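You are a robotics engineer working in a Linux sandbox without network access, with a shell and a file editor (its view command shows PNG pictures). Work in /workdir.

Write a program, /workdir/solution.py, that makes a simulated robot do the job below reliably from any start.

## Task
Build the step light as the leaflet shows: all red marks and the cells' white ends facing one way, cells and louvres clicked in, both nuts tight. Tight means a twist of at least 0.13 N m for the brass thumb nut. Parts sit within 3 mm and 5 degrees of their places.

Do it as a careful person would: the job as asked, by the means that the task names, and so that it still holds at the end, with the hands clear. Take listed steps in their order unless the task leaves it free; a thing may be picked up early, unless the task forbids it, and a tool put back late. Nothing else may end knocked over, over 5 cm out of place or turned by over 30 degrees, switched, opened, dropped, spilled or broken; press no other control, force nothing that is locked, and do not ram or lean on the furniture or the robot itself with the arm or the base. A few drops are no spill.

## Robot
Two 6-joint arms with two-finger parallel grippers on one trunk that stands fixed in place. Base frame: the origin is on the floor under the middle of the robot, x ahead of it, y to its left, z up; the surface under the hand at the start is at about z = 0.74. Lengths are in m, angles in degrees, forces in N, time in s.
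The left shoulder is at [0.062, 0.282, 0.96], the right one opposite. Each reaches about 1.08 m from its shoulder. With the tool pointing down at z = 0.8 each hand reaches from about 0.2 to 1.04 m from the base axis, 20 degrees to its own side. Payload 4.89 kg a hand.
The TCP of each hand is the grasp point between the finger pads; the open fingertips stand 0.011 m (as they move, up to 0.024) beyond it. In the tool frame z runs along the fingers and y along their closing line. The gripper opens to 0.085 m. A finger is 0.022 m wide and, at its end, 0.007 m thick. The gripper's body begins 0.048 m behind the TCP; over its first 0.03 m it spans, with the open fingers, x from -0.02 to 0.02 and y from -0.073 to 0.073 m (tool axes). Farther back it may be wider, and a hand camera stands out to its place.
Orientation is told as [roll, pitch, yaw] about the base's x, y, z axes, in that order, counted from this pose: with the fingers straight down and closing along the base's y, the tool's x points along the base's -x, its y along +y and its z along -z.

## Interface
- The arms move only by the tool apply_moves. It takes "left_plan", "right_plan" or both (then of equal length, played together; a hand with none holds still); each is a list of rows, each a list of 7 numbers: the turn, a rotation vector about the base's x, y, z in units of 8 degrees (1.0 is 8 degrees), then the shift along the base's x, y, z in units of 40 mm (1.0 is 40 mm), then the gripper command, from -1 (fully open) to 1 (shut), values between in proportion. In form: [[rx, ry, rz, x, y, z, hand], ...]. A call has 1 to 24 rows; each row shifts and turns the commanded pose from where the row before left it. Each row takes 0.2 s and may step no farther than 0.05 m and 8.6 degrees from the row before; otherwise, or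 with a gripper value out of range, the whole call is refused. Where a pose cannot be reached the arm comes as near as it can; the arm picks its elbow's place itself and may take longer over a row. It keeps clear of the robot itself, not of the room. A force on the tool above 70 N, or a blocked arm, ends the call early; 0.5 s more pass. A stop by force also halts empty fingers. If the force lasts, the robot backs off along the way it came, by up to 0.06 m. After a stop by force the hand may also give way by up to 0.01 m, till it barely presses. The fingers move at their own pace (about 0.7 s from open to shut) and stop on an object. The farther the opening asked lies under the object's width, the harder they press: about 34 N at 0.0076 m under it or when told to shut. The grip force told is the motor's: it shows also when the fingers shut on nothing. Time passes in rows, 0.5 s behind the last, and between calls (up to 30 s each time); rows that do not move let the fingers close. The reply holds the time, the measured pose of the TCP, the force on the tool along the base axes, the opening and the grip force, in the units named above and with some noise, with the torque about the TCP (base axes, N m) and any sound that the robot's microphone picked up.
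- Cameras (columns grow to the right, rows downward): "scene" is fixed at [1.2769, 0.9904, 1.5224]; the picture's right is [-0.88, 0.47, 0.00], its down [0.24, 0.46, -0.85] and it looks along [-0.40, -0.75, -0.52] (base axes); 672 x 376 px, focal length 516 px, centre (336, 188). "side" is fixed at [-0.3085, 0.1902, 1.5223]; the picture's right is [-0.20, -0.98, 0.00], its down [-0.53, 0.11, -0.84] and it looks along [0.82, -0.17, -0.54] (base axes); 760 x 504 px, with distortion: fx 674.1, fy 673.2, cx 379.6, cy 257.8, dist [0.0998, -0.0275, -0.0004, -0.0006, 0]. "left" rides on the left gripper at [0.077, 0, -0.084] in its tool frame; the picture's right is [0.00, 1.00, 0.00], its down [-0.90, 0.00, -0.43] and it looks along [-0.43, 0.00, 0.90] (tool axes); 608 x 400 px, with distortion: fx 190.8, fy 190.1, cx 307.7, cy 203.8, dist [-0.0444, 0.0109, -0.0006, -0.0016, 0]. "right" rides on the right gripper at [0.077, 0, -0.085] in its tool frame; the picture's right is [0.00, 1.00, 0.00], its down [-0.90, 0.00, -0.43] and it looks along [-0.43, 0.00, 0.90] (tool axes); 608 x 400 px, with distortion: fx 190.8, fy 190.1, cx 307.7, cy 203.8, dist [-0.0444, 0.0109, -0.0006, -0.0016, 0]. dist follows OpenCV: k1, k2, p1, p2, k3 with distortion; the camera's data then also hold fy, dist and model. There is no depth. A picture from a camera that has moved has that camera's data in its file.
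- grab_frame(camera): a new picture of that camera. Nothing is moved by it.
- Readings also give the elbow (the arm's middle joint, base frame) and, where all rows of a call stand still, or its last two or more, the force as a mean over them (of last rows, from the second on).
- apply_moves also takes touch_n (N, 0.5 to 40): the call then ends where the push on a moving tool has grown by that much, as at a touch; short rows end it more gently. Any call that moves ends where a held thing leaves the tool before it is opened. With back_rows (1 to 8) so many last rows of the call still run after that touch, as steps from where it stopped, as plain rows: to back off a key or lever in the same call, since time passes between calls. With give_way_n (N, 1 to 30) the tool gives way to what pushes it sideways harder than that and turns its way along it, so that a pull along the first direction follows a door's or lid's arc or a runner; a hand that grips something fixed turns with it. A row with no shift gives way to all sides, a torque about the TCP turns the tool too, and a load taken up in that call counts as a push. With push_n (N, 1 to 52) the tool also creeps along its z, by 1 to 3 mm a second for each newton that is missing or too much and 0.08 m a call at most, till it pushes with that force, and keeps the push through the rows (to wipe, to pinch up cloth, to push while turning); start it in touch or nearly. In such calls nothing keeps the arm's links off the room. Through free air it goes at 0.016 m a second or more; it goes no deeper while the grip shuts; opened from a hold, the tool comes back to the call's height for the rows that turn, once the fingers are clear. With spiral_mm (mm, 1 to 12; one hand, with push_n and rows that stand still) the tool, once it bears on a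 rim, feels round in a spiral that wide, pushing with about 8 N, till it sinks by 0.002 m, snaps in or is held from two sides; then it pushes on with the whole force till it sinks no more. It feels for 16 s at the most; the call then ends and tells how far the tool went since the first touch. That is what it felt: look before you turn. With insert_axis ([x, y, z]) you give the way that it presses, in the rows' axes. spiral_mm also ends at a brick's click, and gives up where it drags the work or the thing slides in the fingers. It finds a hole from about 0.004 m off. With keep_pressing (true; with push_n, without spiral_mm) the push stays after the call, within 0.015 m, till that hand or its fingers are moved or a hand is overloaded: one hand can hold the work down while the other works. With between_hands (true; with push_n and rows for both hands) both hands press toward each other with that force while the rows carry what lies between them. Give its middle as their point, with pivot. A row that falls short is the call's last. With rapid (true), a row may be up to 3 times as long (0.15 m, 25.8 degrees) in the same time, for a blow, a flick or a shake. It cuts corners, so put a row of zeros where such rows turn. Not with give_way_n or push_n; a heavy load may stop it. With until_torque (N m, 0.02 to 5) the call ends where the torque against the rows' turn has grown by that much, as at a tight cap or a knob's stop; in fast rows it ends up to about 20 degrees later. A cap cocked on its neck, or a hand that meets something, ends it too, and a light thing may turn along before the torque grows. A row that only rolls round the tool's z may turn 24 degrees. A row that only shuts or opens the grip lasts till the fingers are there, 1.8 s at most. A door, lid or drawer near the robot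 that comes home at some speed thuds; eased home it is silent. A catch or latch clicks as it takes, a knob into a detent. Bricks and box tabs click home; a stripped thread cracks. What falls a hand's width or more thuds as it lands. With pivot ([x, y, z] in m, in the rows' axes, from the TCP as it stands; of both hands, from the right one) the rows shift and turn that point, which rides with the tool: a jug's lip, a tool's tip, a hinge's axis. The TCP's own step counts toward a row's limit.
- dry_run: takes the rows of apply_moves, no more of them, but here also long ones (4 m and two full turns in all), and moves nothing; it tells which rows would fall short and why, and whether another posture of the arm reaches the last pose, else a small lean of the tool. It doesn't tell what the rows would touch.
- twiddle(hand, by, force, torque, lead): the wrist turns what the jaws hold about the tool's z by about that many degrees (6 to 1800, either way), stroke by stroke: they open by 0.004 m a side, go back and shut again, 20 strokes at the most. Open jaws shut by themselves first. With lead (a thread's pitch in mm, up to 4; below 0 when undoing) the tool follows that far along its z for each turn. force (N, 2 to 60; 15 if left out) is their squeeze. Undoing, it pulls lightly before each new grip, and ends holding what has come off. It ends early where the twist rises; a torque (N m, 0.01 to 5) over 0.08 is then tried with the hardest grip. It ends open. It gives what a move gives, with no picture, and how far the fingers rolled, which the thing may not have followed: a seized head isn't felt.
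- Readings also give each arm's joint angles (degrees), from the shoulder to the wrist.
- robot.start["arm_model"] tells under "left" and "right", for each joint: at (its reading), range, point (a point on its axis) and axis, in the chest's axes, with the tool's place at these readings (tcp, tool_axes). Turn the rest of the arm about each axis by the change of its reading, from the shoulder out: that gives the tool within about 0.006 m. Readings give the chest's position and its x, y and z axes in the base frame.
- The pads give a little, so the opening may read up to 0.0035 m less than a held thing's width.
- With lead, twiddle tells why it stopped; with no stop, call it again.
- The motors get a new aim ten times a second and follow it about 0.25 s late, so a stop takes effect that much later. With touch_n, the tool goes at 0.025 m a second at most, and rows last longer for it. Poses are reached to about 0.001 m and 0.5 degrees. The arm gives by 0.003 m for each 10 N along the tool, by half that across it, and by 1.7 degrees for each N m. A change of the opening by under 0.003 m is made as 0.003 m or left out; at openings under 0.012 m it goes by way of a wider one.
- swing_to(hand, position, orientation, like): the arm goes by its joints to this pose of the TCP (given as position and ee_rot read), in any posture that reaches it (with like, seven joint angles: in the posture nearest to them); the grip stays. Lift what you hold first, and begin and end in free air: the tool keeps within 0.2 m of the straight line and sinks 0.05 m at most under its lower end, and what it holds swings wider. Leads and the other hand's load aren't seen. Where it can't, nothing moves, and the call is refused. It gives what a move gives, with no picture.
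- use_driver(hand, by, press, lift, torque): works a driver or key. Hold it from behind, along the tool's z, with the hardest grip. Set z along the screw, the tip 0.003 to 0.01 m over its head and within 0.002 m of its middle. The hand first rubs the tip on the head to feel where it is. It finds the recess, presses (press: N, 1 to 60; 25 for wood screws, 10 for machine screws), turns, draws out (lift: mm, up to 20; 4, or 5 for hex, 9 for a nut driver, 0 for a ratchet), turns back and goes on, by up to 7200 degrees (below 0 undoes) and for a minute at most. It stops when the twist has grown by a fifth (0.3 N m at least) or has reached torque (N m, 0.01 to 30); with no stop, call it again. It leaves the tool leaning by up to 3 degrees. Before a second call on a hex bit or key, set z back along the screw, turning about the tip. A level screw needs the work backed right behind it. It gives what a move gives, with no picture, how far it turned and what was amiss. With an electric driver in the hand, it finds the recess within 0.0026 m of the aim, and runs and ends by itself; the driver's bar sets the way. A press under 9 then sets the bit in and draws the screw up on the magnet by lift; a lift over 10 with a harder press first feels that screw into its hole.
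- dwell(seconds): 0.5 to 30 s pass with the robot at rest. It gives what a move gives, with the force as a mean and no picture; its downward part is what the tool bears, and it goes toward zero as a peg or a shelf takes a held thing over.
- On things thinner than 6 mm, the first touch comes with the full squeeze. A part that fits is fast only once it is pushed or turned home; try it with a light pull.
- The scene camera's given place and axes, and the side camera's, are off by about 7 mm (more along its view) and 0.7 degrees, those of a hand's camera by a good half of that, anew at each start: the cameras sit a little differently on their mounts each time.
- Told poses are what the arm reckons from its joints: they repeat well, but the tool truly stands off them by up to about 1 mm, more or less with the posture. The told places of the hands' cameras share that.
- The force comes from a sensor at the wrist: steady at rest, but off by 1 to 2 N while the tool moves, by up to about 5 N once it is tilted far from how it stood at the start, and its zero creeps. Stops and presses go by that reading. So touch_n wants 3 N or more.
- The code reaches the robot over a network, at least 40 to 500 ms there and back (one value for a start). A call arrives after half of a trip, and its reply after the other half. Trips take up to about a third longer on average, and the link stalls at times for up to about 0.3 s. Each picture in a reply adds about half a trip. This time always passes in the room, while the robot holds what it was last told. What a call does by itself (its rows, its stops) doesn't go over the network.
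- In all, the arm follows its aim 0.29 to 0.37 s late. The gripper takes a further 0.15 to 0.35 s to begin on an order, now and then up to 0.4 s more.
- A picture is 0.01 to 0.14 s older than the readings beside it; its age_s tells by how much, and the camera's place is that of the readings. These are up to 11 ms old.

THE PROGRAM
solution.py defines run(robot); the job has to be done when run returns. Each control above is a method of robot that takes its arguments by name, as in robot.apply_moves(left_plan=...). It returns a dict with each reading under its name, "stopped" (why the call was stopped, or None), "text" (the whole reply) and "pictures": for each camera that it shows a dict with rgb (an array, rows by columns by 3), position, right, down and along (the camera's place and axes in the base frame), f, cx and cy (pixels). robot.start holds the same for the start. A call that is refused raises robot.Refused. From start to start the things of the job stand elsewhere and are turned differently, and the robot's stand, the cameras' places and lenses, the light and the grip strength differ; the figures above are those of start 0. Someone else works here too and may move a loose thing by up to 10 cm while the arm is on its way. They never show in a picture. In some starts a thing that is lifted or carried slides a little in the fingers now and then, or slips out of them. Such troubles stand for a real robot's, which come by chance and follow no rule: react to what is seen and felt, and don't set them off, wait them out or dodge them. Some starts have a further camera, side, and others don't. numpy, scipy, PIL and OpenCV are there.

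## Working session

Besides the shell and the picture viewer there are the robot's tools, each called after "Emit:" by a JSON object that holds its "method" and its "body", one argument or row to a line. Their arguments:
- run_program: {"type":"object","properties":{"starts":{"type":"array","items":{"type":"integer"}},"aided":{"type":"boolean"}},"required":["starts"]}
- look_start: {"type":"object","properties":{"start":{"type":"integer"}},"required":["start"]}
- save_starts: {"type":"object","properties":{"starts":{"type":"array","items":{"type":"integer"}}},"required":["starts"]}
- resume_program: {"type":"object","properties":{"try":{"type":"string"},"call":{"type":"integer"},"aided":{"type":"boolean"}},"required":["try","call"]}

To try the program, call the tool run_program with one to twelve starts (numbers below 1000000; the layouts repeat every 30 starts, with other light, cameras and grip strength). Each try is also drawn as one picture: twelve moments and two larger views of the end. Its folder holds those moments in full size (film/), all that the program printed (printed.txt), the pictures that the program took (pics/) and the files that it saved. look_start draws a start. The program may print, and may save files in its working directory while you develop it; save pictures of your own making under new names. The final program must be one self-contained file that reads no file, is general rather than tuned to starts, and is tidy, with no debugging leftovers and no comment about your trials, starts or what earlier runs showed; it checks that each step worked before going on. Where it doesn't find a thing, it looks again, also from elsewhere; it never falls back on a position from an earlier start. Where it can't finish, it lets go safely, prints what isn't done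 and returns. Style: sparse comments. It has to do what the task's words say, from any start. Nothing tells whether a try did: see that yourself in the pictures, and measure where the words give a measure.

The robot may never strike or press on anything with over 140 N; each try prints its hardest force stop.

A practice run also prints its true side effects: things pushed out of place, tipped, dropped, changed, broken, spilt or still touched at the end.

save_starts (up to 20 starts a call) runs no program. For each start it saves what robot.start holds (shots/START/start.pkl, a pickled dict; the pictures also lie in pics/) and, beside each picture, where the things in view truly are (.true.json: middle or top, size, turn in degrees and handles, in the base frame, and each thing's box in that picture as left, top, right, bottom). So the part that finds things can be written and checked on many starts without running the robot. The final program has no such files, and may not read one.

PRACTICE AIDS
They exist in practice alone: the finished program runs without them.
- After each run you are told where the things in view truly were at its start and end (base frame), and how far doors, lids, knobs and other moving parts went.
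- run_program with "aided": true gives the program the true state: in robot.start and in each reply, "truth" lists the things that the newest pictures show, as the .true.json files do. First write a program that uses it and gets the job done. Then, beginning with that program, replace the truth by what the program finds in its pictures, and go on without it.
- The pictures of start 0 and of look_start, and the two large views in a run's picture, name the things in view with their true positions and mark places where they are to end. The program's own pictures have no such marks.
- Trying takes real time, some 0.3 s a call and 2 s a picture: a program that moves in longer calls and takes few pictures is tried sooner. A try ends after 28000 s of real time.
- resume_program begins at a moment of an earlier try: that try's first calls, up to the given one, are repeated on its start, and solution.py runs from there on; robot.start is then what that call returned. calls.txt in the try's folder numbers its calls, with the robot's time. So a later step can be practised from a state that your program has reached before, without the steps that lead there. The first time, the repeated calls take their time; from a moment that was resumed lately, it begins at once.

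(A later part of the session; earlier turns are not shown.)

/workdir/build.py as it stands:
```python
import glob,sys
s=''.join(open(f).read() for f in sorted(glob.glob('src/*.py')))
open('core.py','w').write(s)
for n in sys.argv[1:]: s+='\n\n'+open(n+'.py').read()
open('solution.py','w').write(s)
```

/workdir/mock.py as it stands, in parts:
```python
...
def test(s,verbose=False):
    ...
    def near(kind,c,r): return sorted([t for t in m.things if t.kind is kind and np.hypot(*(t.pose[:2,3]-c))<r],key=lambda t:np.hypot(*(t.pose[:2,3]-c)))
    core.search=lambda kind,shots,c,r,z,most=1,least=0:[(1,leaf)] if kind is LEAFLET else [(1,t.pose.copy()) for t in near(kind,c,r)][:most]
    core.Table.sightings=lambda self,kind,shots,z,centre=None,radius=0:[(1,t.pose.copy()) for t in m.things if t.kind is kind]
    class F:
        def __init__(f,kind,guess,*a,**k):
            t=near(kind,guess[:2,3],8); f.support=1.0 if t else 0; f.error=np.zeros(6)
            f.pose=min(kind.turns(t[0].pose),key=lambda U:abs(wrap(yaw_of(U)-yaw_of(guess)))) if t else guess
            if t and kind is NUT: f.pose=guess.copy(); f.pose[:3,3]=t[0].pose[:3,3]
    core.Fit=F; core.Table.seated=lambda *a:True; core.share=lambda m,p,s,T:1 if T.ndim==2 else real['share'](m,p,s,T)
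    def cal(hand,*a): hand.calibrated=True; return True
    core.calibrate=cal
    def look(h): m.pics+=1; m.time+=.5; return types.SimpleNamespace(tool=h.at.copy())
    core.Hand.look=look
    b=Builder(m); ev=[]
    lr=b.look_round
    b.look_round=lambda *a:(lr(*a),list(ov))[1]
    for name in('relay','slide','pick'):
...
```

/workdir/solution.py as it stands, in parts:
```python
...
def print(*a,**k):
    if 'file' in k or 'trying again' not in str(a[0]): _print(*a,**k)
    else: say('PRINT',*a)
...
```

Emit:
{"method": "run_program", "body": {
  "starts": [159,162]
}}

```text
start 159: the program ran to its end; ended at 1042 s after 386 calls; force stops 0; side effects: none; picture: runs/036_start159/film.png
truly, at the start (base frame, m): step light housing middle [0.693, 0.179, 0.769], turned -61.0 degrees; green lamp board middle [0.888, 0.379, 0.751], turned -110.0 degrees; white reflector middle [0.955, 0.354, 0.755], turned -110.0 degrees; blue lens middle [1.023, 0.33, 0.753], turned -110.0 degrees; step light cover middle [0.797, -0.007, 0.757], turned -137.0 degrees; green cell middle [0.58, -0.012, 0.753], turned -137.0 degrees; green cell middle [0.609, -0.043, 0.753], turned -137.0 degrees; green cell middle [0.638, -0.073, 0.753], turned -137.0 degrees; brass thumb nut middle [0.593, 0.136, 0.746], turned -129.0 degrees; brass thumb nut middle [0.607, -0.273, 0.746], turned -21.0 degrees; black louvre middle [0.574, -0.204, 0.745], turned -155.0 degrees; black louvre middle [0.708, -0.17, 0.745], turned -82.0 degrees; black louvre middle [0.416, 0.11, 0.745], turned 5.0 degrees; black louvre middle [0.443, -0.036, 0.745], turned 138.0 degrees; cell rest middle [0.608, -0.042, 0.746], turned -137.0 degrees
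truly, at the end (base frame, m): step light housing middle [0.692, 0.181, 0.769], turned -61.0 degrees; green lamp board middle [0.693, 0.18, 0.765], turned 119.0 degrees; white reflector middle [0.693, 0.18, 0.772], turned 119.0 degrees; blue lens middle [0.692, 0.181, 0.78], turned 119.0 degrees; step light cover middle [0.692, 0.181, 0.775], turned -61.0 degrees; green cell middle [0.665, 0.23, 0.755], turned -61.0 degrees; green cell middle [0.692, 0.181, 0.756], turned -61.0 degrees; green cell middle [0.72, 0.131, 0.755], turned -61.0 degrees; brass thumb nut middle [0.643, 0.269, 0.794], turned 170.0 degrees; brass thumb nut middle [0.741, 0.092, 0.794], turned -56.0 degrees; black louvre middle [0.718, 0.134, 0.793], turned -61.0 degrees; black louvre middle [0.701, 0.165, 0.793], turned -61.0 degrees; black louvre middle [0.683, 0.197, 0.793], turned -61.0 degrees; black louvre middle [0.666, 0.229, 0.793], turned -62.0 degrees
The step light is built.

start 162: the program ran to its end; ended at 999 s after 366 calls; force stops 0; side effects: none; picture: runs/036_start162/film.png
truly, at the start (base frame, m): step light housing middle [0.684, -0.07, 0.769], turned 133.0 degrees; green lamp board middle [0.911, -0.265, 0.751], turned -160.0 degrees; white reflector middle [0.936, -0.332, 0.755], turned -160.0 degrees; blue lens middle [0.961, -0.4, 0.753], turned -160.0 degrees; step light cover middle [0.68, -0.295, 0.757], turned -180.0 degrees; green cell middle [0.481, -0.251, 0.753], turned 179.0 degrees; green cell middle [0.48, -0.293, 0.753], turned 179.0 degrees; green cell middle [0.479, -0.335, 0.753], turned 179.0 degrees; brass thumb nut middle [0.744, -0.204, 0.746], turned 169.0 degrees; brass thumb nut middle [0.642, -0.384,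 0.746], turned 118.0 degrees; black louvre middle [0.404, -0.036, 0.745], turned 114.0 degrees; black louvre middle [0.367, -0.396, 0.745], turned 48.0 degrees; black louvre middle [0.388, -0.19, 0.745], turned 10.0 degrees; black louvre middle [0.518, -0.016, 0.745], turned -161.0 degrees; step light leaflet middle [0.604, -0.563, 0.873], turned 174.0 degrees; cell rest middle [0.48, -0.292, 0.746], turned 179.0 degrees
truly, at the end (base frame, m): step light housing middle [0.684, -0.07, 0.769], turned 133.0 degrees; green lamp board middle [0.684, -0.07, 0.765], turned 133.0 degrees; white reflector middle [0.684, -0.07, 0.772], turned 133.0 degrees; blue lens middle [0.684, -0.07, 0.78], turned 133.0 degrees; step light cover middle [0.683, -0.07, 0.775], turned 133.0 degrees; green cell middle [0.684, -0.07, 0.755], turned 134.0 degrees; green cell middle [0.723, -0.111, 0.755], turned 133.0 degrees; green cell middle [0.645, -0.028, 0.755], turned 133.0 degrees; brass thumb nut middle [0.615, 0.004, 0.794], turned -27.0 degrees; brass thumb nut middle [0.753, -0.143, 0.794], turned -110.0 degrees; black louvre middle [0.671, -0.057, 0.793], turned 133.0 degrees; black louvre middle [0.646, -0.03, 0.793], turned 133.0 degrees; black louvre middle [0.72, -0.109, 0.793], turned 133.0 degrees; black louvre middle [0.696, -0.083, 0.793], turned 133.0 degrees; step light leaflet middle [0.604, -0.563, 0.873], turned 174.0 degrees; cell rest middle [0.48, -0.293, 0.746], turned 179.0 degrees
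The step light is built.
```

```bash
cd /workdir; for s in 159 162; do echo == $s; grep -n "PRINT\|seated False\|lower -> False\|heard.*pop" runs/036_start$s/trace.txt | cut -c1-200; awk '/FILL lens/{p=1} /FILL cover/{p=0} p' runs/036_start$s/trace.txt | grep -A12 "lower ->" | grep -v "apply\|frame" | cut -c1-200; done
```

```text
== 159
231:[139] PRINT the reflector has slipped out of the fingers; trying again
410:[236]  lower -> False [ 0.28 -0.04  3.98  0.1  -0.2   0.05]
576:[339]  lower -> False [ 0.09  0.01  9.68  0.2  -0.1   0.21]
[197]  lower -> True [ 0.44 -0.24  0.95  0.03 -0.02 -0.24]
[201]   fit 79 lens [53] [693.2  178.31 781.02 -60.97  -0.45  -0.25] d [ 0.4   0.11  3.72  0.   -0.51 -0.28] sup 0.98 n 126 err [0.11 0.05 0.05]
[201]  seated True
[201]   fit 80 lens [53] [693.2  178.31 781.02 -60.97  -0.45  -0.25] d [ 0.4   0.11  3.72  0.   -0.51 -0.28] sup 0.98 n 126 err [0.11 0.05 0.05]
[201]  seated True
[201]   fit 81 housing [53] [693.22 178.65 740.01 -60.57   0.    -0.  ] d [0.11 0.29 0.   0.   0.   0.11] sup 0.96 n 149 err [0.09 0.05 0.05]
[201]   fit 82 lens [53] [693.21 178.49 777.31 -60.96   0.    -0.  ] d [ 0.13 -0.09  0.    0.    0.   -0.39] sup 0.98 n 130 err [0.09 0.05 0.05]
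[201]  doubt 0.14
[201]  play [ 0.13 -0.09 -0.35]
== 162
406:[236]  lower -> False [ 0.25 -0.13  3.28  0.   -0.3   0.21]
[167]  lower -> True [-0.15 -0.41  0.95  0.01 -0.03  0.13]
[171]   fit 55 lens [47] [684.06 -69.61 779.78 133.89  -0.34  -0.33] d [0.03 0.27 2.47 0.   0.48 0.21] sup 1.00 n 127 err [0.1  0.05 0.05]
[171]  seated True
[171]   fit 56 lens [47] [684.06 -69.61 779.78 133.89  -0.34  -0.33] d [0.03 0.27 2.47 0.   0.48 0.21] sup 1.00 n 127 err [0.1  0.05 0.05]
[171]  seated True
[171]   fit 57 housing [47] [683.98 -69.3  740.01 133.61   0.01   0.  ] d [ 0.31  0.11  0.   -0.    0.   -0.07] sup 1.00 n 136 err [0.1  0.05 0.05]
[171]   fit 58 lens [47] [683.93 -69.58 777.31 133.88   0.01   0.  ] d [-0.17  0.23  0.    0.    0.    0.27] sup 1.00 n 130 err [0.09 0.04 0.05]
[171]  doubt 0.13
[171]  play [-0.17  0.23  0.27]
```

View /workdir/runs/036_start159/film.png

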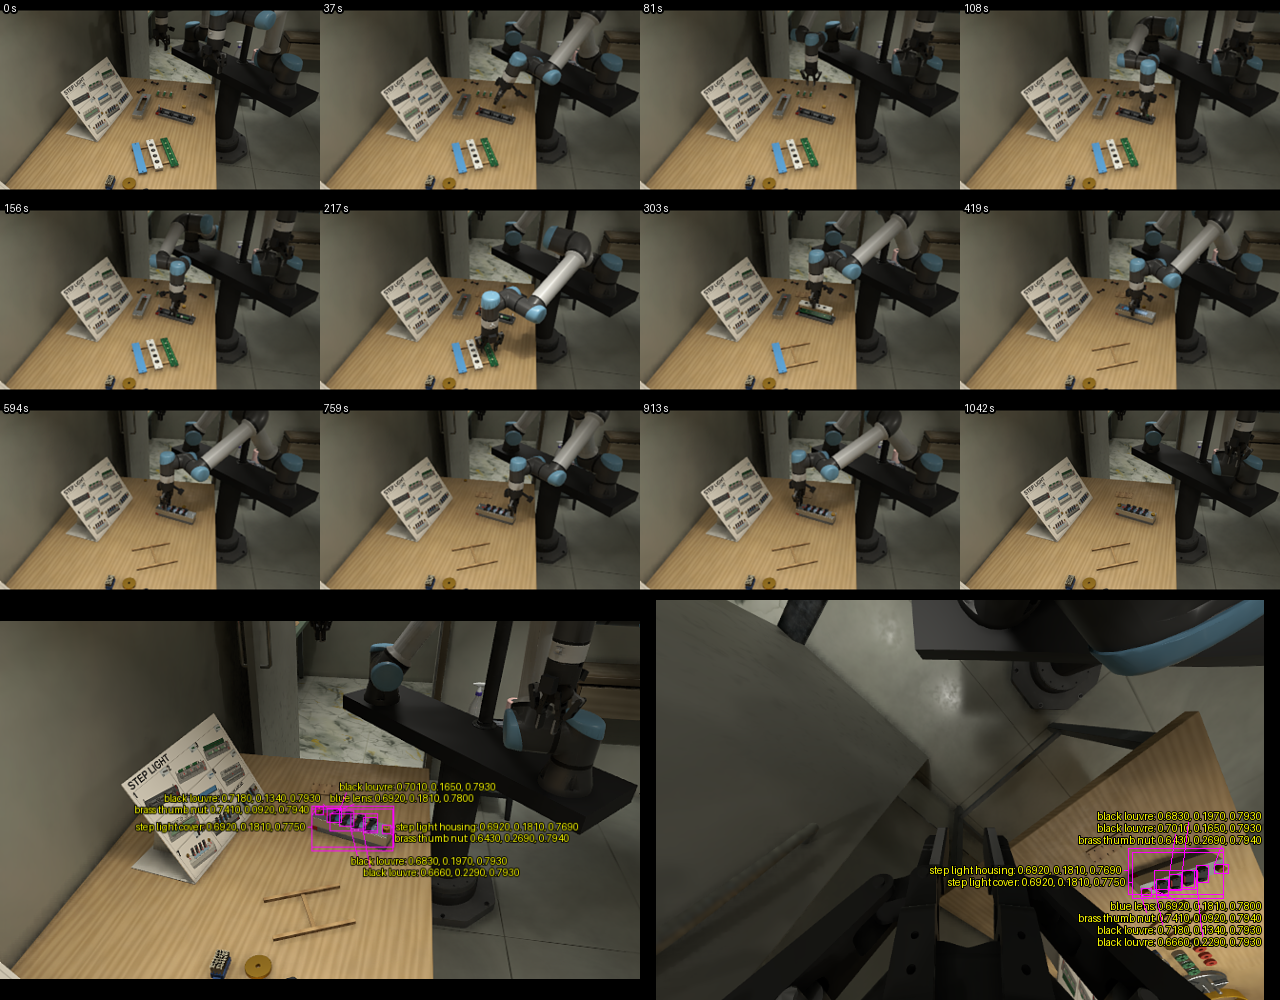

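```bash
cd /workdir; sed 's/core.Table.seated=lambda \*a:True/core.Table.seated=lambda t,slot,shots:(not slot.kind.long) or len(shots)>1/' mock.py > tmp/mock2.py; PYTHONPATH=. python3 tmp/mock2.py 1 4 9 13 14 22 24 2>&1 | cut -c1-150; python3 build.py; cp solution.py tmp/solution_037.py; wc solution.py; python3 -m pyflakes solution.py 2>&1 | head; grep -n "#" solution.py; grep -n "open(\|pickle\|truth\|import " solution.py; awk 'length>140' solution.py | wc -l
```

```text
Traceback (most recent call last):
  File "/workdir/tmp/mock2.py", line 3, in <module>
    import dv,core
  File "/workdir/dv.py", line 1, in <module>
    import json,glob,pickle,types,numpy as np,cv2
ModuleNotFoundError: No module named 'cv2'
 1822 11202 90544 solution.py
python3.13: No module named pyflakes
471:# Colour mixes that rise across an edge, going out of the named material.
703:# The leaflet's frame lies in the middle of its foot, with y towards where it leans.
877:        # The long edges alone would also match a part that has been shifted along its length.
1255:    # Moving about
1305:    # Finding things
1432:    # Taking and putting down
1618:    # Building
7:import copy
8:import functools
9:import itertools
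10:import re
12:import cv2
13:import numpy as np
14:from scipy.spatial.transform import Rotation
2
```

```bash
cd /workdir; cp tmp/mock2.py mock2.py; python3 mock2.py 1 4 9 13 14 22 24 2>&1 | cut -c1-150; rm mock2.py; cmp solution.py tmp/solution_037.py && echo same
python3 - <<'E'
import ast,re
src=open('/workdir/solution.py').read(); t=ast.parse(src)
names=[n.name for n in ast.walk(t) if isinstance(n,(ast.FunctionDef,ast.ClassDef))]+[x.id for n in t.body if isinstance(n,ast.Assign) for y in n.targets for x in ast.walk(y) if isinstance(x,ast.Name) and isinstance(x.ctx,ast.Store)]
print('unused:',[n for n in set(names) if len(re.findall(r'\b'+n+r'\b',src))<2])
E
```

```text
1 ok 235c 92p 935s cpu2 lr Rcel Lcel Lcel Lboa Lref Llen Lcov Llou Llou Llou Rlou [relay louvre 45 True] Llou Lnut Lnut
4 ok 245c 95p 968s cpu3 lr Rhou [relay housing 238 True] Rcel Rcel Rcel Lboa Lref Llen^10 Rcov Rlou Rlou Rlou RlouX [relay louvre 59 True] Rlou Rnut R
9 ok 229c 92p 913s cpu2 lr Rcel Rcel Rcel Lboa Lref [slide lens 60 True] Llen^5 Lcov Llou Llou Llou Llou Lnut Lnut
13 ok 267c 99p 1014s cpu3 lr Lcel Lcel Lcel Lboa Lref^20/-16 [slide lens 84 True] Llen^20 Lcov Llou Llou^5 [relay louvre 81 True] Llou Llou^15 [relay 
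14 ok 252c 97p 997s cpu3 lr Lcel Lcel Lcel Lboa [slide reflector 24 True] Lref^20/-32 [slide lens 120 True] Llen^10 Lcov Llou Llou Llou Rlou [relay lo
22 ok 237c 92p 958s cpu2 lr Rcel Rcel Rcel Lboa Lref^15 [slide lens 48 True] Llen^20 Lcov Llou Llou Llou Rlou Rnut Rnut
24 ok 260c 97p 1017s cpu3 lr Rcel Lcel Lcel Lboa Lref [slide lens 60 True] Llen Lcov Llou Rlou Rlou [relay louvre 53 True] Llou LlouX^30 [relay louvre
same
unused: ['run']
```

Emit:
{"method": "run_program", "body": {
  "starts": [166,167,168,169,170,171,172,173,174,175]
}}

```text
start 166: the program ran to its end; ended at 1087 s after 363 calls; force stops 0; side effects: none; picture: runs/037_start166/film.png
truly, at the start (base frame, m): step light housing middle [0.714, 0.152, 0.769], turned -51.0 degrees; green lamp board middle [0.875, 0.292, 0.751], turned -106.0 degrees; white reflector middle [0.944, 0.272, 0.755], turned -106.0 degrees; blue lens middle [1.013, 0.251, 0.753], turned -106.0 degrees; step light cover middle [0.839, -0.001, 0.757], turned 49.0 degrees; green cell middle [0.599, -0.004, 0.753], turned -131.0 degrees; green cell middle [0.631, -0.031, 0.753], turned -131.0 degrees; green cell middle [0.663, -0.059, 0.753], turned -131.0 degrees; brass thumb nut middle [0.696, 0.018, 0.746], turned -7.0 degrees; brass thumb nut middle [0.624, -0.179, 0.746], turned 115.0 degrees; black louvre middle [0.928, -0.039, 0.745], turned -2.0 degrees; black louvre middle [0.744, -0.123, 0.745], turned -151.0 degrees; black louvre middle [0.627, -0.317, 0.745], turned -177.0 degrees; black louvre middle [0.683, -0.227, 0.745], turned 77.0 degrees; cell rest middle [0.63, -0.031, 0.746], turned -131.0 degrees
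truly, at the end (base frame, m): step light housing middle [0.716, 0.155, 0.769], turned -51.0 degrees; green lamp board middle [0.716, 0.155, 0.765], turned 129.0 degrees; white reflector middle [0.716, 0.155, 0.772], turned 129.0 degrees; blue lens middle [0.716, 0.155, 0.78], turned 129.0 degrees; step light cover middle [0.716, 0.156, 0.775], turned -51.0 degrees; green cell middle [0.68, 0.199, 0.755], turned -51.0 degrees; green cell middle [0.716, 0.155, 0.755], turned -51.0 degrees; green cell middle [0.752, 0.111, 0.755], turned -51.0 degrees; brass thumb nut middle [0.78, 0.077, 0.794], turned -109.0 degrees; brass thumb nut middle [0.652, 0.233, 0.794], turned 34.0 degrees; black louvre middle [0.75, 0.114, 0.793], turned -51.0 degrees; black louvre middle [0.682, 0.197, 0.793], turned -51.0 degrees; black louvre middle [0.727, 0.142, 0.793], turned -51.0 degrees; black louvre middle [0.705, 0.169, 0.793], turned -50.0 degrees
The step light is built.

start 167: the program ran to its end; ended at 1181 s after 406 calls; force stops 0; side effects: none; picture: runs/037_start167/film.png
truly, at the start (base frame, m): step light housing middle [0.648, 0.128, 0.769], turned -86.0 degrees; green lamp board middle [0.855, 0.341, 0.751], turned -156.0 degrees; white reflector middle [0.884, 0.275, 0.755], turned -156.0 degrees; blue lens middle [0.913, 0.209, 0.753], turned -156.0 degrees; step light cover middle [0.861, -0.018, 0.757], turned -66.0 degrees; green cell middle [0.639, -0.123, 0.753], turned -134.0 degrees; green cell middle [0.67, -0.152, 0.753], turned -134.0 degrees; green cell middle [0.7, -0.181, 0.753], turned -134.0 degrees; brass thumb nut middle [0.675, -0.319, 0.746], turned 48.0 degrees; brass thumb nut middle [0.468, -0.164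, 0.746], turned -107.0 degrees; black louvre middle [0.586, -0.02, 0.745], turned -38.0 degrees; black louvre middle [0.723, -0.051, 0.745], turned 66.0 degrees; black louvre middle [0.548, -0.123, 0.745], turned -155.0 degrees; black louvre middle [0.529, 0.0, 0.745], turned 158.0 degrees; cell rest middle [0.669, -0.151, 0.746], turned -134.0 degrees; parts rest middle [0.884, 0.275, 0.745], turned -156.0 degrees
truly, at the end (base frame, m): step light housing middle [0.646, 0.13, 0.769], turned -85.0 degrees; green lamp board middle [0.646, 0.13, 0.765], turned 95.0 degrees; white reflector middle [0.646, 0.13, 0.772], turned 95.0 degrees; blue lens middle [0.646, 0.13, 0.78], turned 95.0 degrees; step light cover middle [0.646, 0.131, 0.775], turned -85.0 degrees; green cell middle [0.641, 0.187, 0.755], turned -85.0 degrees; green cell middle [0.646, 0.13, 0.755], turned -85.0 degrees; green cell middle [0.65, 0.073, 0.755], turned -85.0 degrees; brass thumb nut middle [0.654, 0.029, 0.794], turned -55.0 degrees; brass thumb nut middle [0.637, 0.231, 0.794], turned -164.0 degrees; black louvre middle [0.651, 0.077, 0.793], turned -85.0 degrees; black louvre middle [0.648, 0.113, 0.793], turned -85.0 degrees; black louvre middle [0.645, 0.149, 0.793], turned -85.0 degrees; black louvre middle [0.642, 0.184, 0.793], turned -85.0 degrees
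The step light is built.

start 168: the program ran to its end; ended at 1111 s after 355 calls; force stops 0; side effects: none; picture: runs/037_start168/film.png
truly, at the start (base frame, m): step light housing middle [0.698, 0.086, 0.769], turned -126.0 degrees; green lamp board middle [0.862, 0.28, 0.751], turned -125.0 degrees; white reflector middle [0.921, 0.239, 0.755], turned -125.0 degrees; blue lens middle [0.98, 0.198, 0.753], turned -125.0 degrees; step light cover middle [0.896, -0.082, 0.757], turned 58.0 degrees; green cell middle [0.561, -0.018, 0.753], turned -129.0 degrees; green cell middle [0.593, -0.044, 0.753], turned -129.0 degrees; green cell middle [0.626, -0.071, 0.753], turned -129.0 degrees; brass thumb nut middle [0.74, -0.111, 0.746], turned -57.0 degrees; brass thumb nut middle [0.482, -0.078, 0.746], turned 141.0 degrees; black louvre middle [0.752, -0.014, 0.745], turned -115.0 degrees; black louvre middle [0.669, -0.133, 0.745], turned -96.0 degrees; black louvre middle [0.647, -0.248, 0.745], turned 115.0 degrees; black louvre middle [0.537, -0.185, 0.745], turned 114.0 degrees; cell rest middle [0.593, -0.044, 0.746], turned -129.0 degrees
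truly, at the end (base frame, m): step light housing middle [0.697, 0.086, 0.769], turned -126.0 degrees; green lamp board middle [0.697, 0.085, 0.765], turned -126.0 degrees; white reflector middle [0.697, 0.085, 0.772], turned -126.0 degrees; blue lens middle [0.697, 0.085, 0.78], turned -126.0 degrees; step light cover middle [0.697, 0.085, 0.775], turned -126.0 degrees; green cell middle [0.73, 0.132, 0.755], turned -125.0 degrees; green cell middle [0.697, 0.086, 0.755], turned -125.0 degrees; green cell middle [0.664, 0.039, 0.755], turned -126.0 degrees; brass thumb nut middle [0.756, 0.168, 0.794], turned -167.0 degrees; brass thumb nut middle [0.638, 0.004, 0.794], turned 45.0 degrees; black louvre middle [0.728, 0.129, 0.793], turned -126.0 degrees; black louvre middle [0.707, 0.1, 0.793], turned -125.0 degrees; black louvre middle [0.686, 0.071, 0.793], turned -126.0 degrees; black louvre middle [0.665, 0.041, 0.793], turned -125.0 degrees
the louvre has slipped out of the fingers; trying again
The step light is built.

start 169: the program ran to its end; ended at 1224 s after 433 calls; force stops 0; side effects: none; picture: runs/037_start169/film.png
truly, at the start (base frame, m): step light housing middle [0.748, 0.035, 0.769], turned 52.0 degrees; green lamp board middle [0.849, 0.314, 0.751], turned -112.0 degrees; white reflector middle [0.916, 0.287, 0.755], turned -112.0 degrees; blue lens middle [0.983, 0.261, 0.753], turned -112.0 degrees; step light cover middle [0.857, -0.013, 0.757], turned -145.0 degrees; green cell middle [0.625, -0.088, 0.753], turned -142.0 degrees; green cell middle [0.651, -0.121, 0.753], turned -142.0 degrees; green cell middle [0.677, -0.154, 0.753], turned -142.0 degrees; brass thumb nut middle [0.725, 0.152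, 0.746], turned 119.0 degrees; brass thumb nut middle [0.738, -0.168, 0.746], turned -141.0 degrees; black louvre middle [0.544, -0.227, 0.745], turned -46.0 degrees; black louvre middle [0.743, -0.262, 0.745], turned -139.0 degrees; black louvre middle [0.847, -0.178, 0.745], turned 120.0 degrees; black louvre middle [0.773, -0.339, 0.745], turned 35.0 degrees; cell rest middle [0.65, -0.12, 0.746], turned -142.0 degrees; parts rest middle [0.916, 0.287, 0.745], turned -112.0 degrees
truly, at the end (base frame, m): step light housing middle [0.748, 0.034, 0.769], turned 52.0 degrees; green lamp board middle [0.747, 0.034, 0.765], turned -128.0 degrees; white reflector middle [0.748, 0.034, 0.772], turned -128.0 degrees; blue lens middle [0.748, 0.034, 0.78], turned -128.0 degrees; step light cover middle [0.748, 0.033, 0.775], turned 52.0 degrees; green cell middle [0.713, -0.011, 0.755], turned 52.0 degrees; green cell middle [0.748, 0.034, 0.755], turned 52.0 degrees; green cell middle [0.783, 0.079, 0.756], turned 52.0 degrees; brass thumb nut middle [0.686, -0.046, 0.794], turned 131.0 degrees; brass thumb nut middle [0.81, 0.114, 0.794], turned -78.0 degrees; black louvre middle [0.737, 0.019, 0.793], turned 52.0 degrees; black louvre middle [0.781, 0.076, 0.793], turned 52.0 degrees; black louvre middle [0.759, 0.047, 0.793], turned 52.0 degrees; black louvre middle [0.715, -0.009, 0.793], turned 52.0 degrees
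the nut is no longer under the hand; trying again
The step light is built.

start 170: the program ran to its end; ended at 1106 s after 396 calls; force stops 0; side effects: none; picture: runs/037_start170/film.png
truly, at the start (base frame, m): step light housing middle [0.712, 0.03, 0.769], turned -44.0 degrees; green lamp board middle [0.889, 0.292, 0.751], turned -113.0 degrees; white reflector middle [0.955, 0.264, 0.755], turned -113.0 degrees; blue lens middle [1.021, 0.236, 0.753], turned -113.0 degrees; step light cover middle [0.974, -0.059, 0.757], turned -129.0 degrees; green cell middle [0.621, -0.006, 0.753], turned -134.0 degrees; green cell middle [0.652, -0.035, 0.753], turned -134.0 degrees; green cell middle [0.682, -0.065, 0.753], turned -134.0 degrees; brass thumb nut middle [0.839, -0.287, 0.746], turned 144.0 degrees; brass thumb nut middle [0.786, -0.301, 0.746], turned -139.0 degrees; black louvre middle [0.697, -0.18, 0.745], turned -172.0 degrees; black louvre middle [0.782, 0.079, 0.745], turned 136.0 degrees; black louvre middle [0.613, -0.19, 0.745], turned -87.0 degrees; black louvre middle [0.502, -0.053, 0.745], turned -18.0 degrees; cell rest middle [0.651, -0.035, 0.746], turned -134.0 degrees; parts rest middle [0.955, 0.264, 0.745], turned -113.0 degrees
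truly, at the end (base frame, m): step light housing middle [0.712, 0.028, 0.769], turned -44.0 degrees; green lamp board middle [0.712, 0.028, 0.765], turned 136.0 degrees; white reflector middle [0.711, 0.029, 0.772], turned 136.0 degrees; blue lens middle [0.712, 0.028, 0.78], turned 136.0 degrees; step light cover middle [0.711, 0.029, 0.775], turned -44.0 degrees; green cell middle [0.671, 0.068, 0.755], turned -44.0 degrees; green cell middle [0.712, 0.029, 0.755], turned -44.0 degrees; green cell middle [0.753, -0.011, 0.755], turned -44.0 degrees; brass thumb nut middle [0.639, 0.099, 0.794], turned 78.0 degrees; brass thumb nut middle [0.784, -0.042, 0.794], turned 163.0 degrees; black louvre middle [0.672, 0.066, 0.793], turned -43.0 degrees; black louvre middle [0.75, -0.008, 0.793], turned -44.0 degrees; black louvre middle [0.724, 0.017, 0.793], turned -44.0 degrees; black louvre middle [0.698, 0.042, 0.793], turned -43.0 degrees
The step light is built.

start 171: the program ran to its end; ended at 1128 s after 376 calls; force stops 0; side effects: none; picture: runs/037_start171/film.png
truly, at the start (base frame, m): step light housing middle [0.692, 0.273, 0.769], turned -54.0 degrees; green lamp board middle [0.886, 0.453, 0.751], turned -170.0 degrees; white reflector middle [0.899, 0.382, 0.755], turned -170.0 degrees; blue lens middle [0.911, 0.311, 0.753], turned -170.0 degrees; step light cover middle [1.013, 0.145, 0.757], turned -142.0 degrees; green cell middle [0.627, -0.031, 0.753], turned -112.0 degrees; green cell middle [0.666, -0.047, 0.753], turned -112.0 degrees; green cell middle [0.705, -0.062, 0.753], turned -112.0 degrees; brass thumb nut middle [0.476, 0.082, 0.746], turned 8.0 degrees; brass thumb nut middle [0.549, 0.053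, 0.746], turned 68.0 degrees; black louvre middle [0.787, 0.109, 0.745], turned -22.0 degrees; black louvre middle [0.496, 0.006, 0.745], turned -41.0 degrees; black louvre middle [0.598, 0.228, 0.745], turned -126.0 degrees; black louvre middle [0.664, 0.109, 0.745], turned -164.0 degrees; cell rest middle [0.665, -0.046, 0.746], turned -112.0 degrees; step light leaflet middle [0.943, -0.187, 0.873], turned -132.0 degrees
truly, at the end (base frame, m): step light housing middle [0.689, 0.275, 0.769], turned -54.0 degrees; green lamp board middle [0.689, 0.276, 0.765], turned 126.0 degrees; white reflector middle [0.69, 0.275, 0.772], turned 126.0 degrees; blue lens middle [0.69, 0.275, 0.78], turned 126.0 degrees; step light cover middle [0.689, 0.275, 0.775], turned -54.0 degrees; green cell middle [0.656, 0.321, 0.755], turned -54.0 degrees; green cell middle [0.689, 0.275, 0.755], turned -54.0 degrees; green cell middle [0.723, 0.229, 0.755], turned -54.0 degrees; brass thumb nut middle [0.629, 0.356, 0.794], turned -29.0 degrees; brass thumb nut middle [0.749, 0.194, 0.794], turned 28.0 degrees; black louvre middle [0.679, 0.289, 0.793], turned -54.0 degrees; black louvre middle [0.657, 0.318, 0.793], turned -53.0 degrees; black louvre middle [0.721, 0.231, 0.793], turned -54.0 degrees; black louvre middle [0.7, 0.26, 0.793], turned -54.0 degrees
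The step light is built.

start 172: the program ran to its end; ended at 1375 s after 515 calls; force stops 0; side effects: none; picture: runs/037_start172/film.png
truly, at the start (base frame, m): step light housing middle [0.527, 0.037, 0.769], turned 73.0 degrees; green lamp board middle [0.946, 0.296, 0.751], turned -145.0 degrees; white reflector middle [0.988, 0.237, 0.755], turned -145.0 degrees; blue lens middle [1.029, 0.178, 0.753], turned -145.0 degrees; step light cover middle [0.768, 0.058, 0.757], turned -132.0 degrees; green cell middle [0.601, -0.099, 0.753], turned -117.0 degrees; green cell middle [0.638, -0.118, 0.753], turned -117.0 degrees; green cell middle [0.675, -0.137, 0.753], turned -117.0 degrees; brass thumb nut middle [0.496, -0.162, 0.746], turned -177.0 degrees; brass thumb nut middle [0.835, 0.01, 0.746], turned -111.0 degrees; black louvre middle [0.634, -0.257, 0.745], turned 140.0 degrees; black louvre middle [0.814, -0.071, 0.745], turned 161.0 degrees; black louvre middle [0.524, -0.216, 0.745], turned 108.0 degrees; black louvre middle [0.802, -0.159, 0.745], turned -126.0 degrees; cell rest middle [0.637, -0.117, 0.746], turned -117.0 degrees; step light leaflet middle [0.967, -0.3, 0.873], turned -140.0 degrees
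truly, at the end (base frame, m): step light housing middle [0.527, 0.037, 0.769], turned 73.0 degrees; green lamp board middle [0.527, 0.036, 0.765], turned 73.0 degrees; white reflector middle [0.527, 0.036, 0.772], turned 73.0 degrees; blue lens middle [0.527, 0.036, 0.78], turned 73.0 degrees; step light cover middle [0.527, 0.036, 0.775], turned 73.0 degrees; green cell middle [0.51, -0.018, 0.755], turned 73.0 degrees; green cell middle [0.527, 0.036, 0.755], turned 73.0 degrees; green cell middle [0.544, 0.091, 0.755], turned 73.0 degrees; brass thumb nut middle [0.497, -0.06, 0.794], turned -136.0 degrees; brass thumb nut middle [0.557, 0.133, 0.794], turned -46.0 degrees; black louvre middle [0.511, -0.015, 0.793], turned 73.0 degrees; black louvre middle [0.532, 0.053, 0.793], turned 73.0 degrees; black louvre middle [0.522, 0.019, 0.793], turned 73.0 degrees; black louvre middle [0.543, 0.088, 0.793], turned 73.0 degrees
the cell has slipped out of the fingers; trying again
the cell is not where it was; trying again
the cell is no longer under the hand; trying again
the reflector does not go in; trying again
the louvre has slid in the fingers; trying again
the nut has slipped out of the fingers; trying again
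the nut has slipped out of the fingers; trying again
The step light is built.

start 173: the program ran to its end; ended at 1045 s after 370 calls; force stops 0; side effects: none; picture: runs/037_start173/film.png
truly, at the start (base frame, m): step light housing middle [0.746, 0.044, 0.769], turned -139.0 degrees; green lamp board middle [0.915, 0.331, 0.751], turned -141.0 degrees; white reflector middle [0.96, 0.275, 0.755], turned -141.0 degrees; blue lens middle [1.005, 0.219, 0.753], turned -141.0 degrees; step light cover middle [0.868, -0.057, 0.757], turned -109.0 degrees; green cell middle [0.708, -0.131, 0.753], turned -149.0 degrees; green cell middle [0.73, -0.167, 0.753], turned -149.0 degrees; green cell middle [0.751, -0.203, 0.753], turned -149.0 degrees; brass thumb nut middle [0.587, -0.135, 0.746], turned 122.0 degrees; brass thumb nut middle [0.653, 0.049, 0.746], turned 38.0 degrees; black louvre middle [0.503, -0.105, 0.745], turned -81.0 degrees; black louvre middle [0.579, -0.298, 0.745], turned 68.0 degrees; black louvre middle [0.691, -0.269, 0.745], turned -50.0 degrees; black louvre middle [0.61, -0.063, 0.745], turned -105.0 degrees; cell rest middle [0.729, -0.166, 0.746], turned -149.0 degrees
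truly, at the end (base frame, m): step light housing middle [0.744, 0.045, 0.769], turned -138.0 degrees; green lamp board middle [0.744, 0.044, 0.765], turned -138.0 degrees; white reflector middle [0.745, 0.044, 0.772], turned -138.0 degrees; blue lens middle [0.745, 0.044, 0.78], turned -138.0 degrees; step light cover middle [0.744, 0.044, 0.775], turned -138.0 degrees; green cell middle [0.787, 0.083, 0.755], turned -138.0 degrees; green cell middle [0.744, 0.045, 0.755], turned -138.0 degrees; green cell middle [0.702, 0.007, 0.755], turned -138.0 degrees; brass thumb nut middle [0.82, 0.112, 0.794], turned 11.0 degrees; brass thumb nut middle [0.669, -0.022, 0.794], turned -72.0 degrees; black louvre middle [0.757, 0.056, 0.793], turned -139.0 degrees; black louvre middle [0.73, 0.033, 0.793], turned -138.0 degrees; black louvre middle [0.703, 0.009, 0.793], turned -138.0 degrees; black louvre middle [0.784, 0.08, 0.793], turned -138.0 degrees
the nut is no longer under the hand; trying again
The step light is built.

start 174: the program ran to its end; ended at 1179 s after 416 calls; force stops 0; side effects: none; picture: runs/037_start174/film.png
truly, at the start (base frame, m): step light housing middle [0.534, 0.121, 0.769], turned 39.0 degrees; green lamp board middle [0.863, 0.32, 0.751], turned -110.0 degrees; white reflector middle [0.93, 0.295, 0.755], turned -110.0 degrees; blue lens middle [0.998, 0.27, 0.753], turned -110.0 degrees; step light cover middle [0.828, -0.001, 0.757], turned -144.0 degrees; green cell middle [0.624, -0.091, 0.753], turned -152.0 degrees; green cell middle [0.644, -0.128, 0.753], turned -152.0 degrees; green cell middle [0.664, -0.166, 0.753], turned -152.0 degrees; brass thumb nut middle [0.876, -0.1, 0.746],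 turned 122.0 degrees; brass thumb nut middle [0.487, -0.048, 0.746], turned 102.0 degrees; black louvre middle [0.678, -0.273, 0.745], turned -175.0 degrees; black louvre middle [1.005, 0.047, 0.745], turned -76.0 degrees; black louvre middle [0.789, -0.186, 0.745], turned -91.0 degrees; black louvre middle [0.698, 0.076, 0.745], turned -51.0 degrees; cell rest middle [0.644, -0.128, 0.746], turned -152.0 degrees; parts rest middle [0.93, 0.295, 0.745], turned -110.0 degrees
truly, at the end (base frame, m): step light housing middle [0.529, 0.121, 0.769], turned 38.0 degrees; green lamp board middle [0.53, 0.121, 0.765], turned -142.0 degrees; white reflector middle [0.53, 0.121, 0.772], turned -142.0 degrees; blue lens middle [0.53, 0.121, 0.78], turned -142.0 degrees; step light cover middle [0.529, 0.121, 0.775], turned 38.0 degrees; green cell middle [0.574, 0.156, 0.755], turned 38.0 degrees; green cell middle [0.529, 0.121, 0.755], turned 38.0 degrees; green cell middle [0.484, 0.086, 0.755], turned 38.0 degrees; brass thumb nut middle [0.609, 0.183, 0.794], turned 129.0 degrees; brass thumb nut middle [0.449, 0.059, 0.794], turned 155.0 degrees; black louvre middle [0.543, 0.132, 0.793], turned 38.0 degrees; black louvre middle [0.571, 0.154, 0.793], turned 37.0 degrees; black louvre middle [0.514, 0.11, 0.793], turned 38.0 degrees; black louvre middle [0.486, 0.088, 0.793], turned 38.0 degrees
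the louvre is no longer under the hand; trying again
The step light is built.

start 175: the program ran to its end; ended at 1239 s after 419 calls; force stops 0; side effects: none; picture: runs/037_start175/film.png
truly, at the start (base frame, m): step light housing middle [0.731, 0.145, 0.769], turned -35.0 degrees; green lamp board middle [0.853, 0.277, 0.751], turned -109.0 degrees; white reflector middle [0.921, 0.254, 0.755], turned -109.0 degrees; blue lens middle [0.99, 0.23, 0.753], turned -109.0 degrees; step light cover middle [0.816, -0.015, 0.757], turned -138.0 degrees; green cell middle [0.62, 0.096, 0.753], turned -144.0 degrees; green cell middle [0.645, 0.062, 0.753], turned -144.0 degrees; green cell middle [0.67, 0.028, 0.753], turned -144.0 degrees; brass thumb nut middle [0.639, -0.052, 0.746], turned 74.0 degrees; brass thumb nut middle [0.512, -0.192, 0.746], turned 84.0 degrees; black louvre middle [0.837, -0.14, 0.745], turned -91.0 degrees; black louvre middle [0.755, -0.346, 0.745], turned 60.0 degrees; black louvre middle [0.601, -0.191, 0.745], turned -72.0 degrees; black louvre middle [0.669, -0.296, 0.745], turned -116.0 degrees; cell rest middle [0.644, 0.062, 0.746], turned -144.0 degrees; parts rest middle [0.921, 0.254, 0.745], turned -109.0 degrees
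truly, at the end (base frame, m): step light housing middle [0.73, 0.145, 0.769], turned -35.0 degrees; green lamp board middle [0.73, 0.145, 0.765], turned 145.0 degrees; white reflector middle [0.731, 0.144, 0.772], turned 145.0 degrees; blue lens middle [0.73, 0.144, 0.78], turned 145.0 degrees; step light cover middle [0.73, 0.145, 0.775], turned -35.0 degrees; green cell middle [0.684, 0.178, 0.755], turned -35.0 degrees; green cell middle [0.73, 0.145, 0.755], turned -35.0 degrees; green cell middle [0.777, 0.112, 0.755], turned -35.0 degrees; brass thumb nut middle [0.813, 0.086, 0.794], turned 53.0 degrees; brass thumb nut middle [0.648, 0.203, 0.794], turned 19.0 degrees; black louvre middle [0.744, 0.135, 0.793], turned -35.0 degrees; black louvre middle [0.715, 0.155, 0.793], turned -35.0 degrees; black louvre middle [0.686, 0.176, 0.793], turned -35.0 degrees; black louvre middle [0.774, 0.114, 0.793], turned -35.0 degrees
the louvre has slid in the fingers; trying again
the louvre has slipped out of the fingers; trying again
the louvre has slipped out of the fingers; trying again
The step light is built.
```

```bash
cd /workdir; cmp solution.py runs/037_start166/solution.py && echo same-file; ls runs/037_start172; head -c 1500 runs/037_start172/calls.txt; echo; tail -n 12 runs/037_start172/calls.txt | cut -c1-400; cat tmp/endcheck.py
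```

```text
same-file
calls.txt
film
film.png
pics
printed.txt
solution.py
1 3.9 s apply_moves
2 6.4 s apply_moves
3 6.8 s grab_frame
4 10.0 s apply_moves
5 10.3 s grab_frame
6 12.9 s apply_moves
7 13.3 s grab_frame
8 18.3 s apply_moves
9 21.6 s apply_moves
10 22.0 s grab_frame
11 25.2 s apply_moves
12 25.6 s grab_frame
13 28.1 s apply_moves
14 28.5 s grab_frame
15 36.4 s apply_moves
16 36.8 s grab_frame
17 39.1 s apply_moves
18 39.5 s grab_frame
19 41.9 s apply_moves
20 42.2 s grab_frame
21 44.8 s apply_moves
22 45.2 s grab_frame
23 49.6 s apply_moves
24 49.9 s grab_frame
25 55.7 s apply_moves
26 60.9 s apply_moves
27 61.2 s grab_frame
28 63.6 s apply_moves
29 64.0 s grab_frame
30 66.4 s apply_moves
31 66.7 s grab_frame
32 69.3 s apply_moves
33 69.7 s grab_frame
34 74.1 s apply_moves
35 74.4 s grab_frame
36 80.4 s apply_moves
37 82.2 s apply_moves
38 82.5 s grab_frame
39 91.8 s apply_moves
40 92.1 s grab_frame
41 94.1 s apply_moves
42 97.0 s apply_moves
43 97.3 s grab_frame
44 100.1 s apply_moves
45 102.0 s apply_moves
46 107.8 s apply_moves
47 109.9 s apply_moves
48 110.3 s grab_frame
49 112.9 s apply_moves
50 113.2 s grab_frame
51 115.7 s apply_moves
52 118.1 s apply_moves
53 120.5 s apply_moves
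54 122.8 s apply_moves
55 126.0 s apply_moves
56 129.9 s apply_moves
57 131.3 s apply_moves
58 133.0 s apply_moves
59 134.4 s apply_moves
60 136.2 s apply_moves
61 138.5 s apply_moves
62 138.8 s grab_frame
63 141.9 s apply_moves
64 142.2 s grab_frame
65 144.2 s apply_moves
66 147.1 s apply_moves
67 147.4 s grab_frame
68 150.2 s apply_moves
69 152.1 s appl
504 1254.6 s apply_moves
505 1256.1 s apply_moves
506 1298.7 s twiddle
507 1304.5 s apply_moves
508 1306.0 s apply_moves
509 1347.8 s twiddle
510 1353.7 s apply_moves
511 1355.5 s apply_moves
512 1368.3 s twiddle
513 1370.2 s apply_moves
514 1370.6 s grab_frame
515 1375.2 s apply_moves
"""Reads lines: start; housing x y yaw; then name x y z yaw entries. Prints the worst offsets from the places."""
import sys,numpy as np
Z=dict(b=765,r=772,l=780,v=775,c=755,n=794,o=793); X=dict(b=[0],r=[0],l=[0],v=[0],c=[-57,0,57],n=[-101,101],o=[-54,-18,18,54])
for line in sys.stdin:
    if not line.strip(): continue
    s,h,*ps=[p.split() for p in line.split(';')]; hx,hy,a=map(float,h); c,sn=np.cos(np.radians(a)),np.sin(np.radians(a))
    wd=wa=0; used=set()
    for k,x,y,z,yaw in ps:
        x,y,z,yaw=map(float,(x,y,z,yaw)); u=(x-hx)*c+(y-hy)*sn; v=-(x-hx)*sn+(y-hy)*c
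        t=min(X[k],key=lambda t:abs(t-u)); used.add((k,t)); wd=max(wd,np.linalg.norm([u-t,v,z-Z[k]]))
        per=180 if k in 'brl' else 360
        if k!='n': wa=max(wa,abs((yaw-a+per/2)%per-per/2))
    print(s[0],'slots',len(used),'worst mm %.1f'%wd,'worst deg %.0f'%wa)
```

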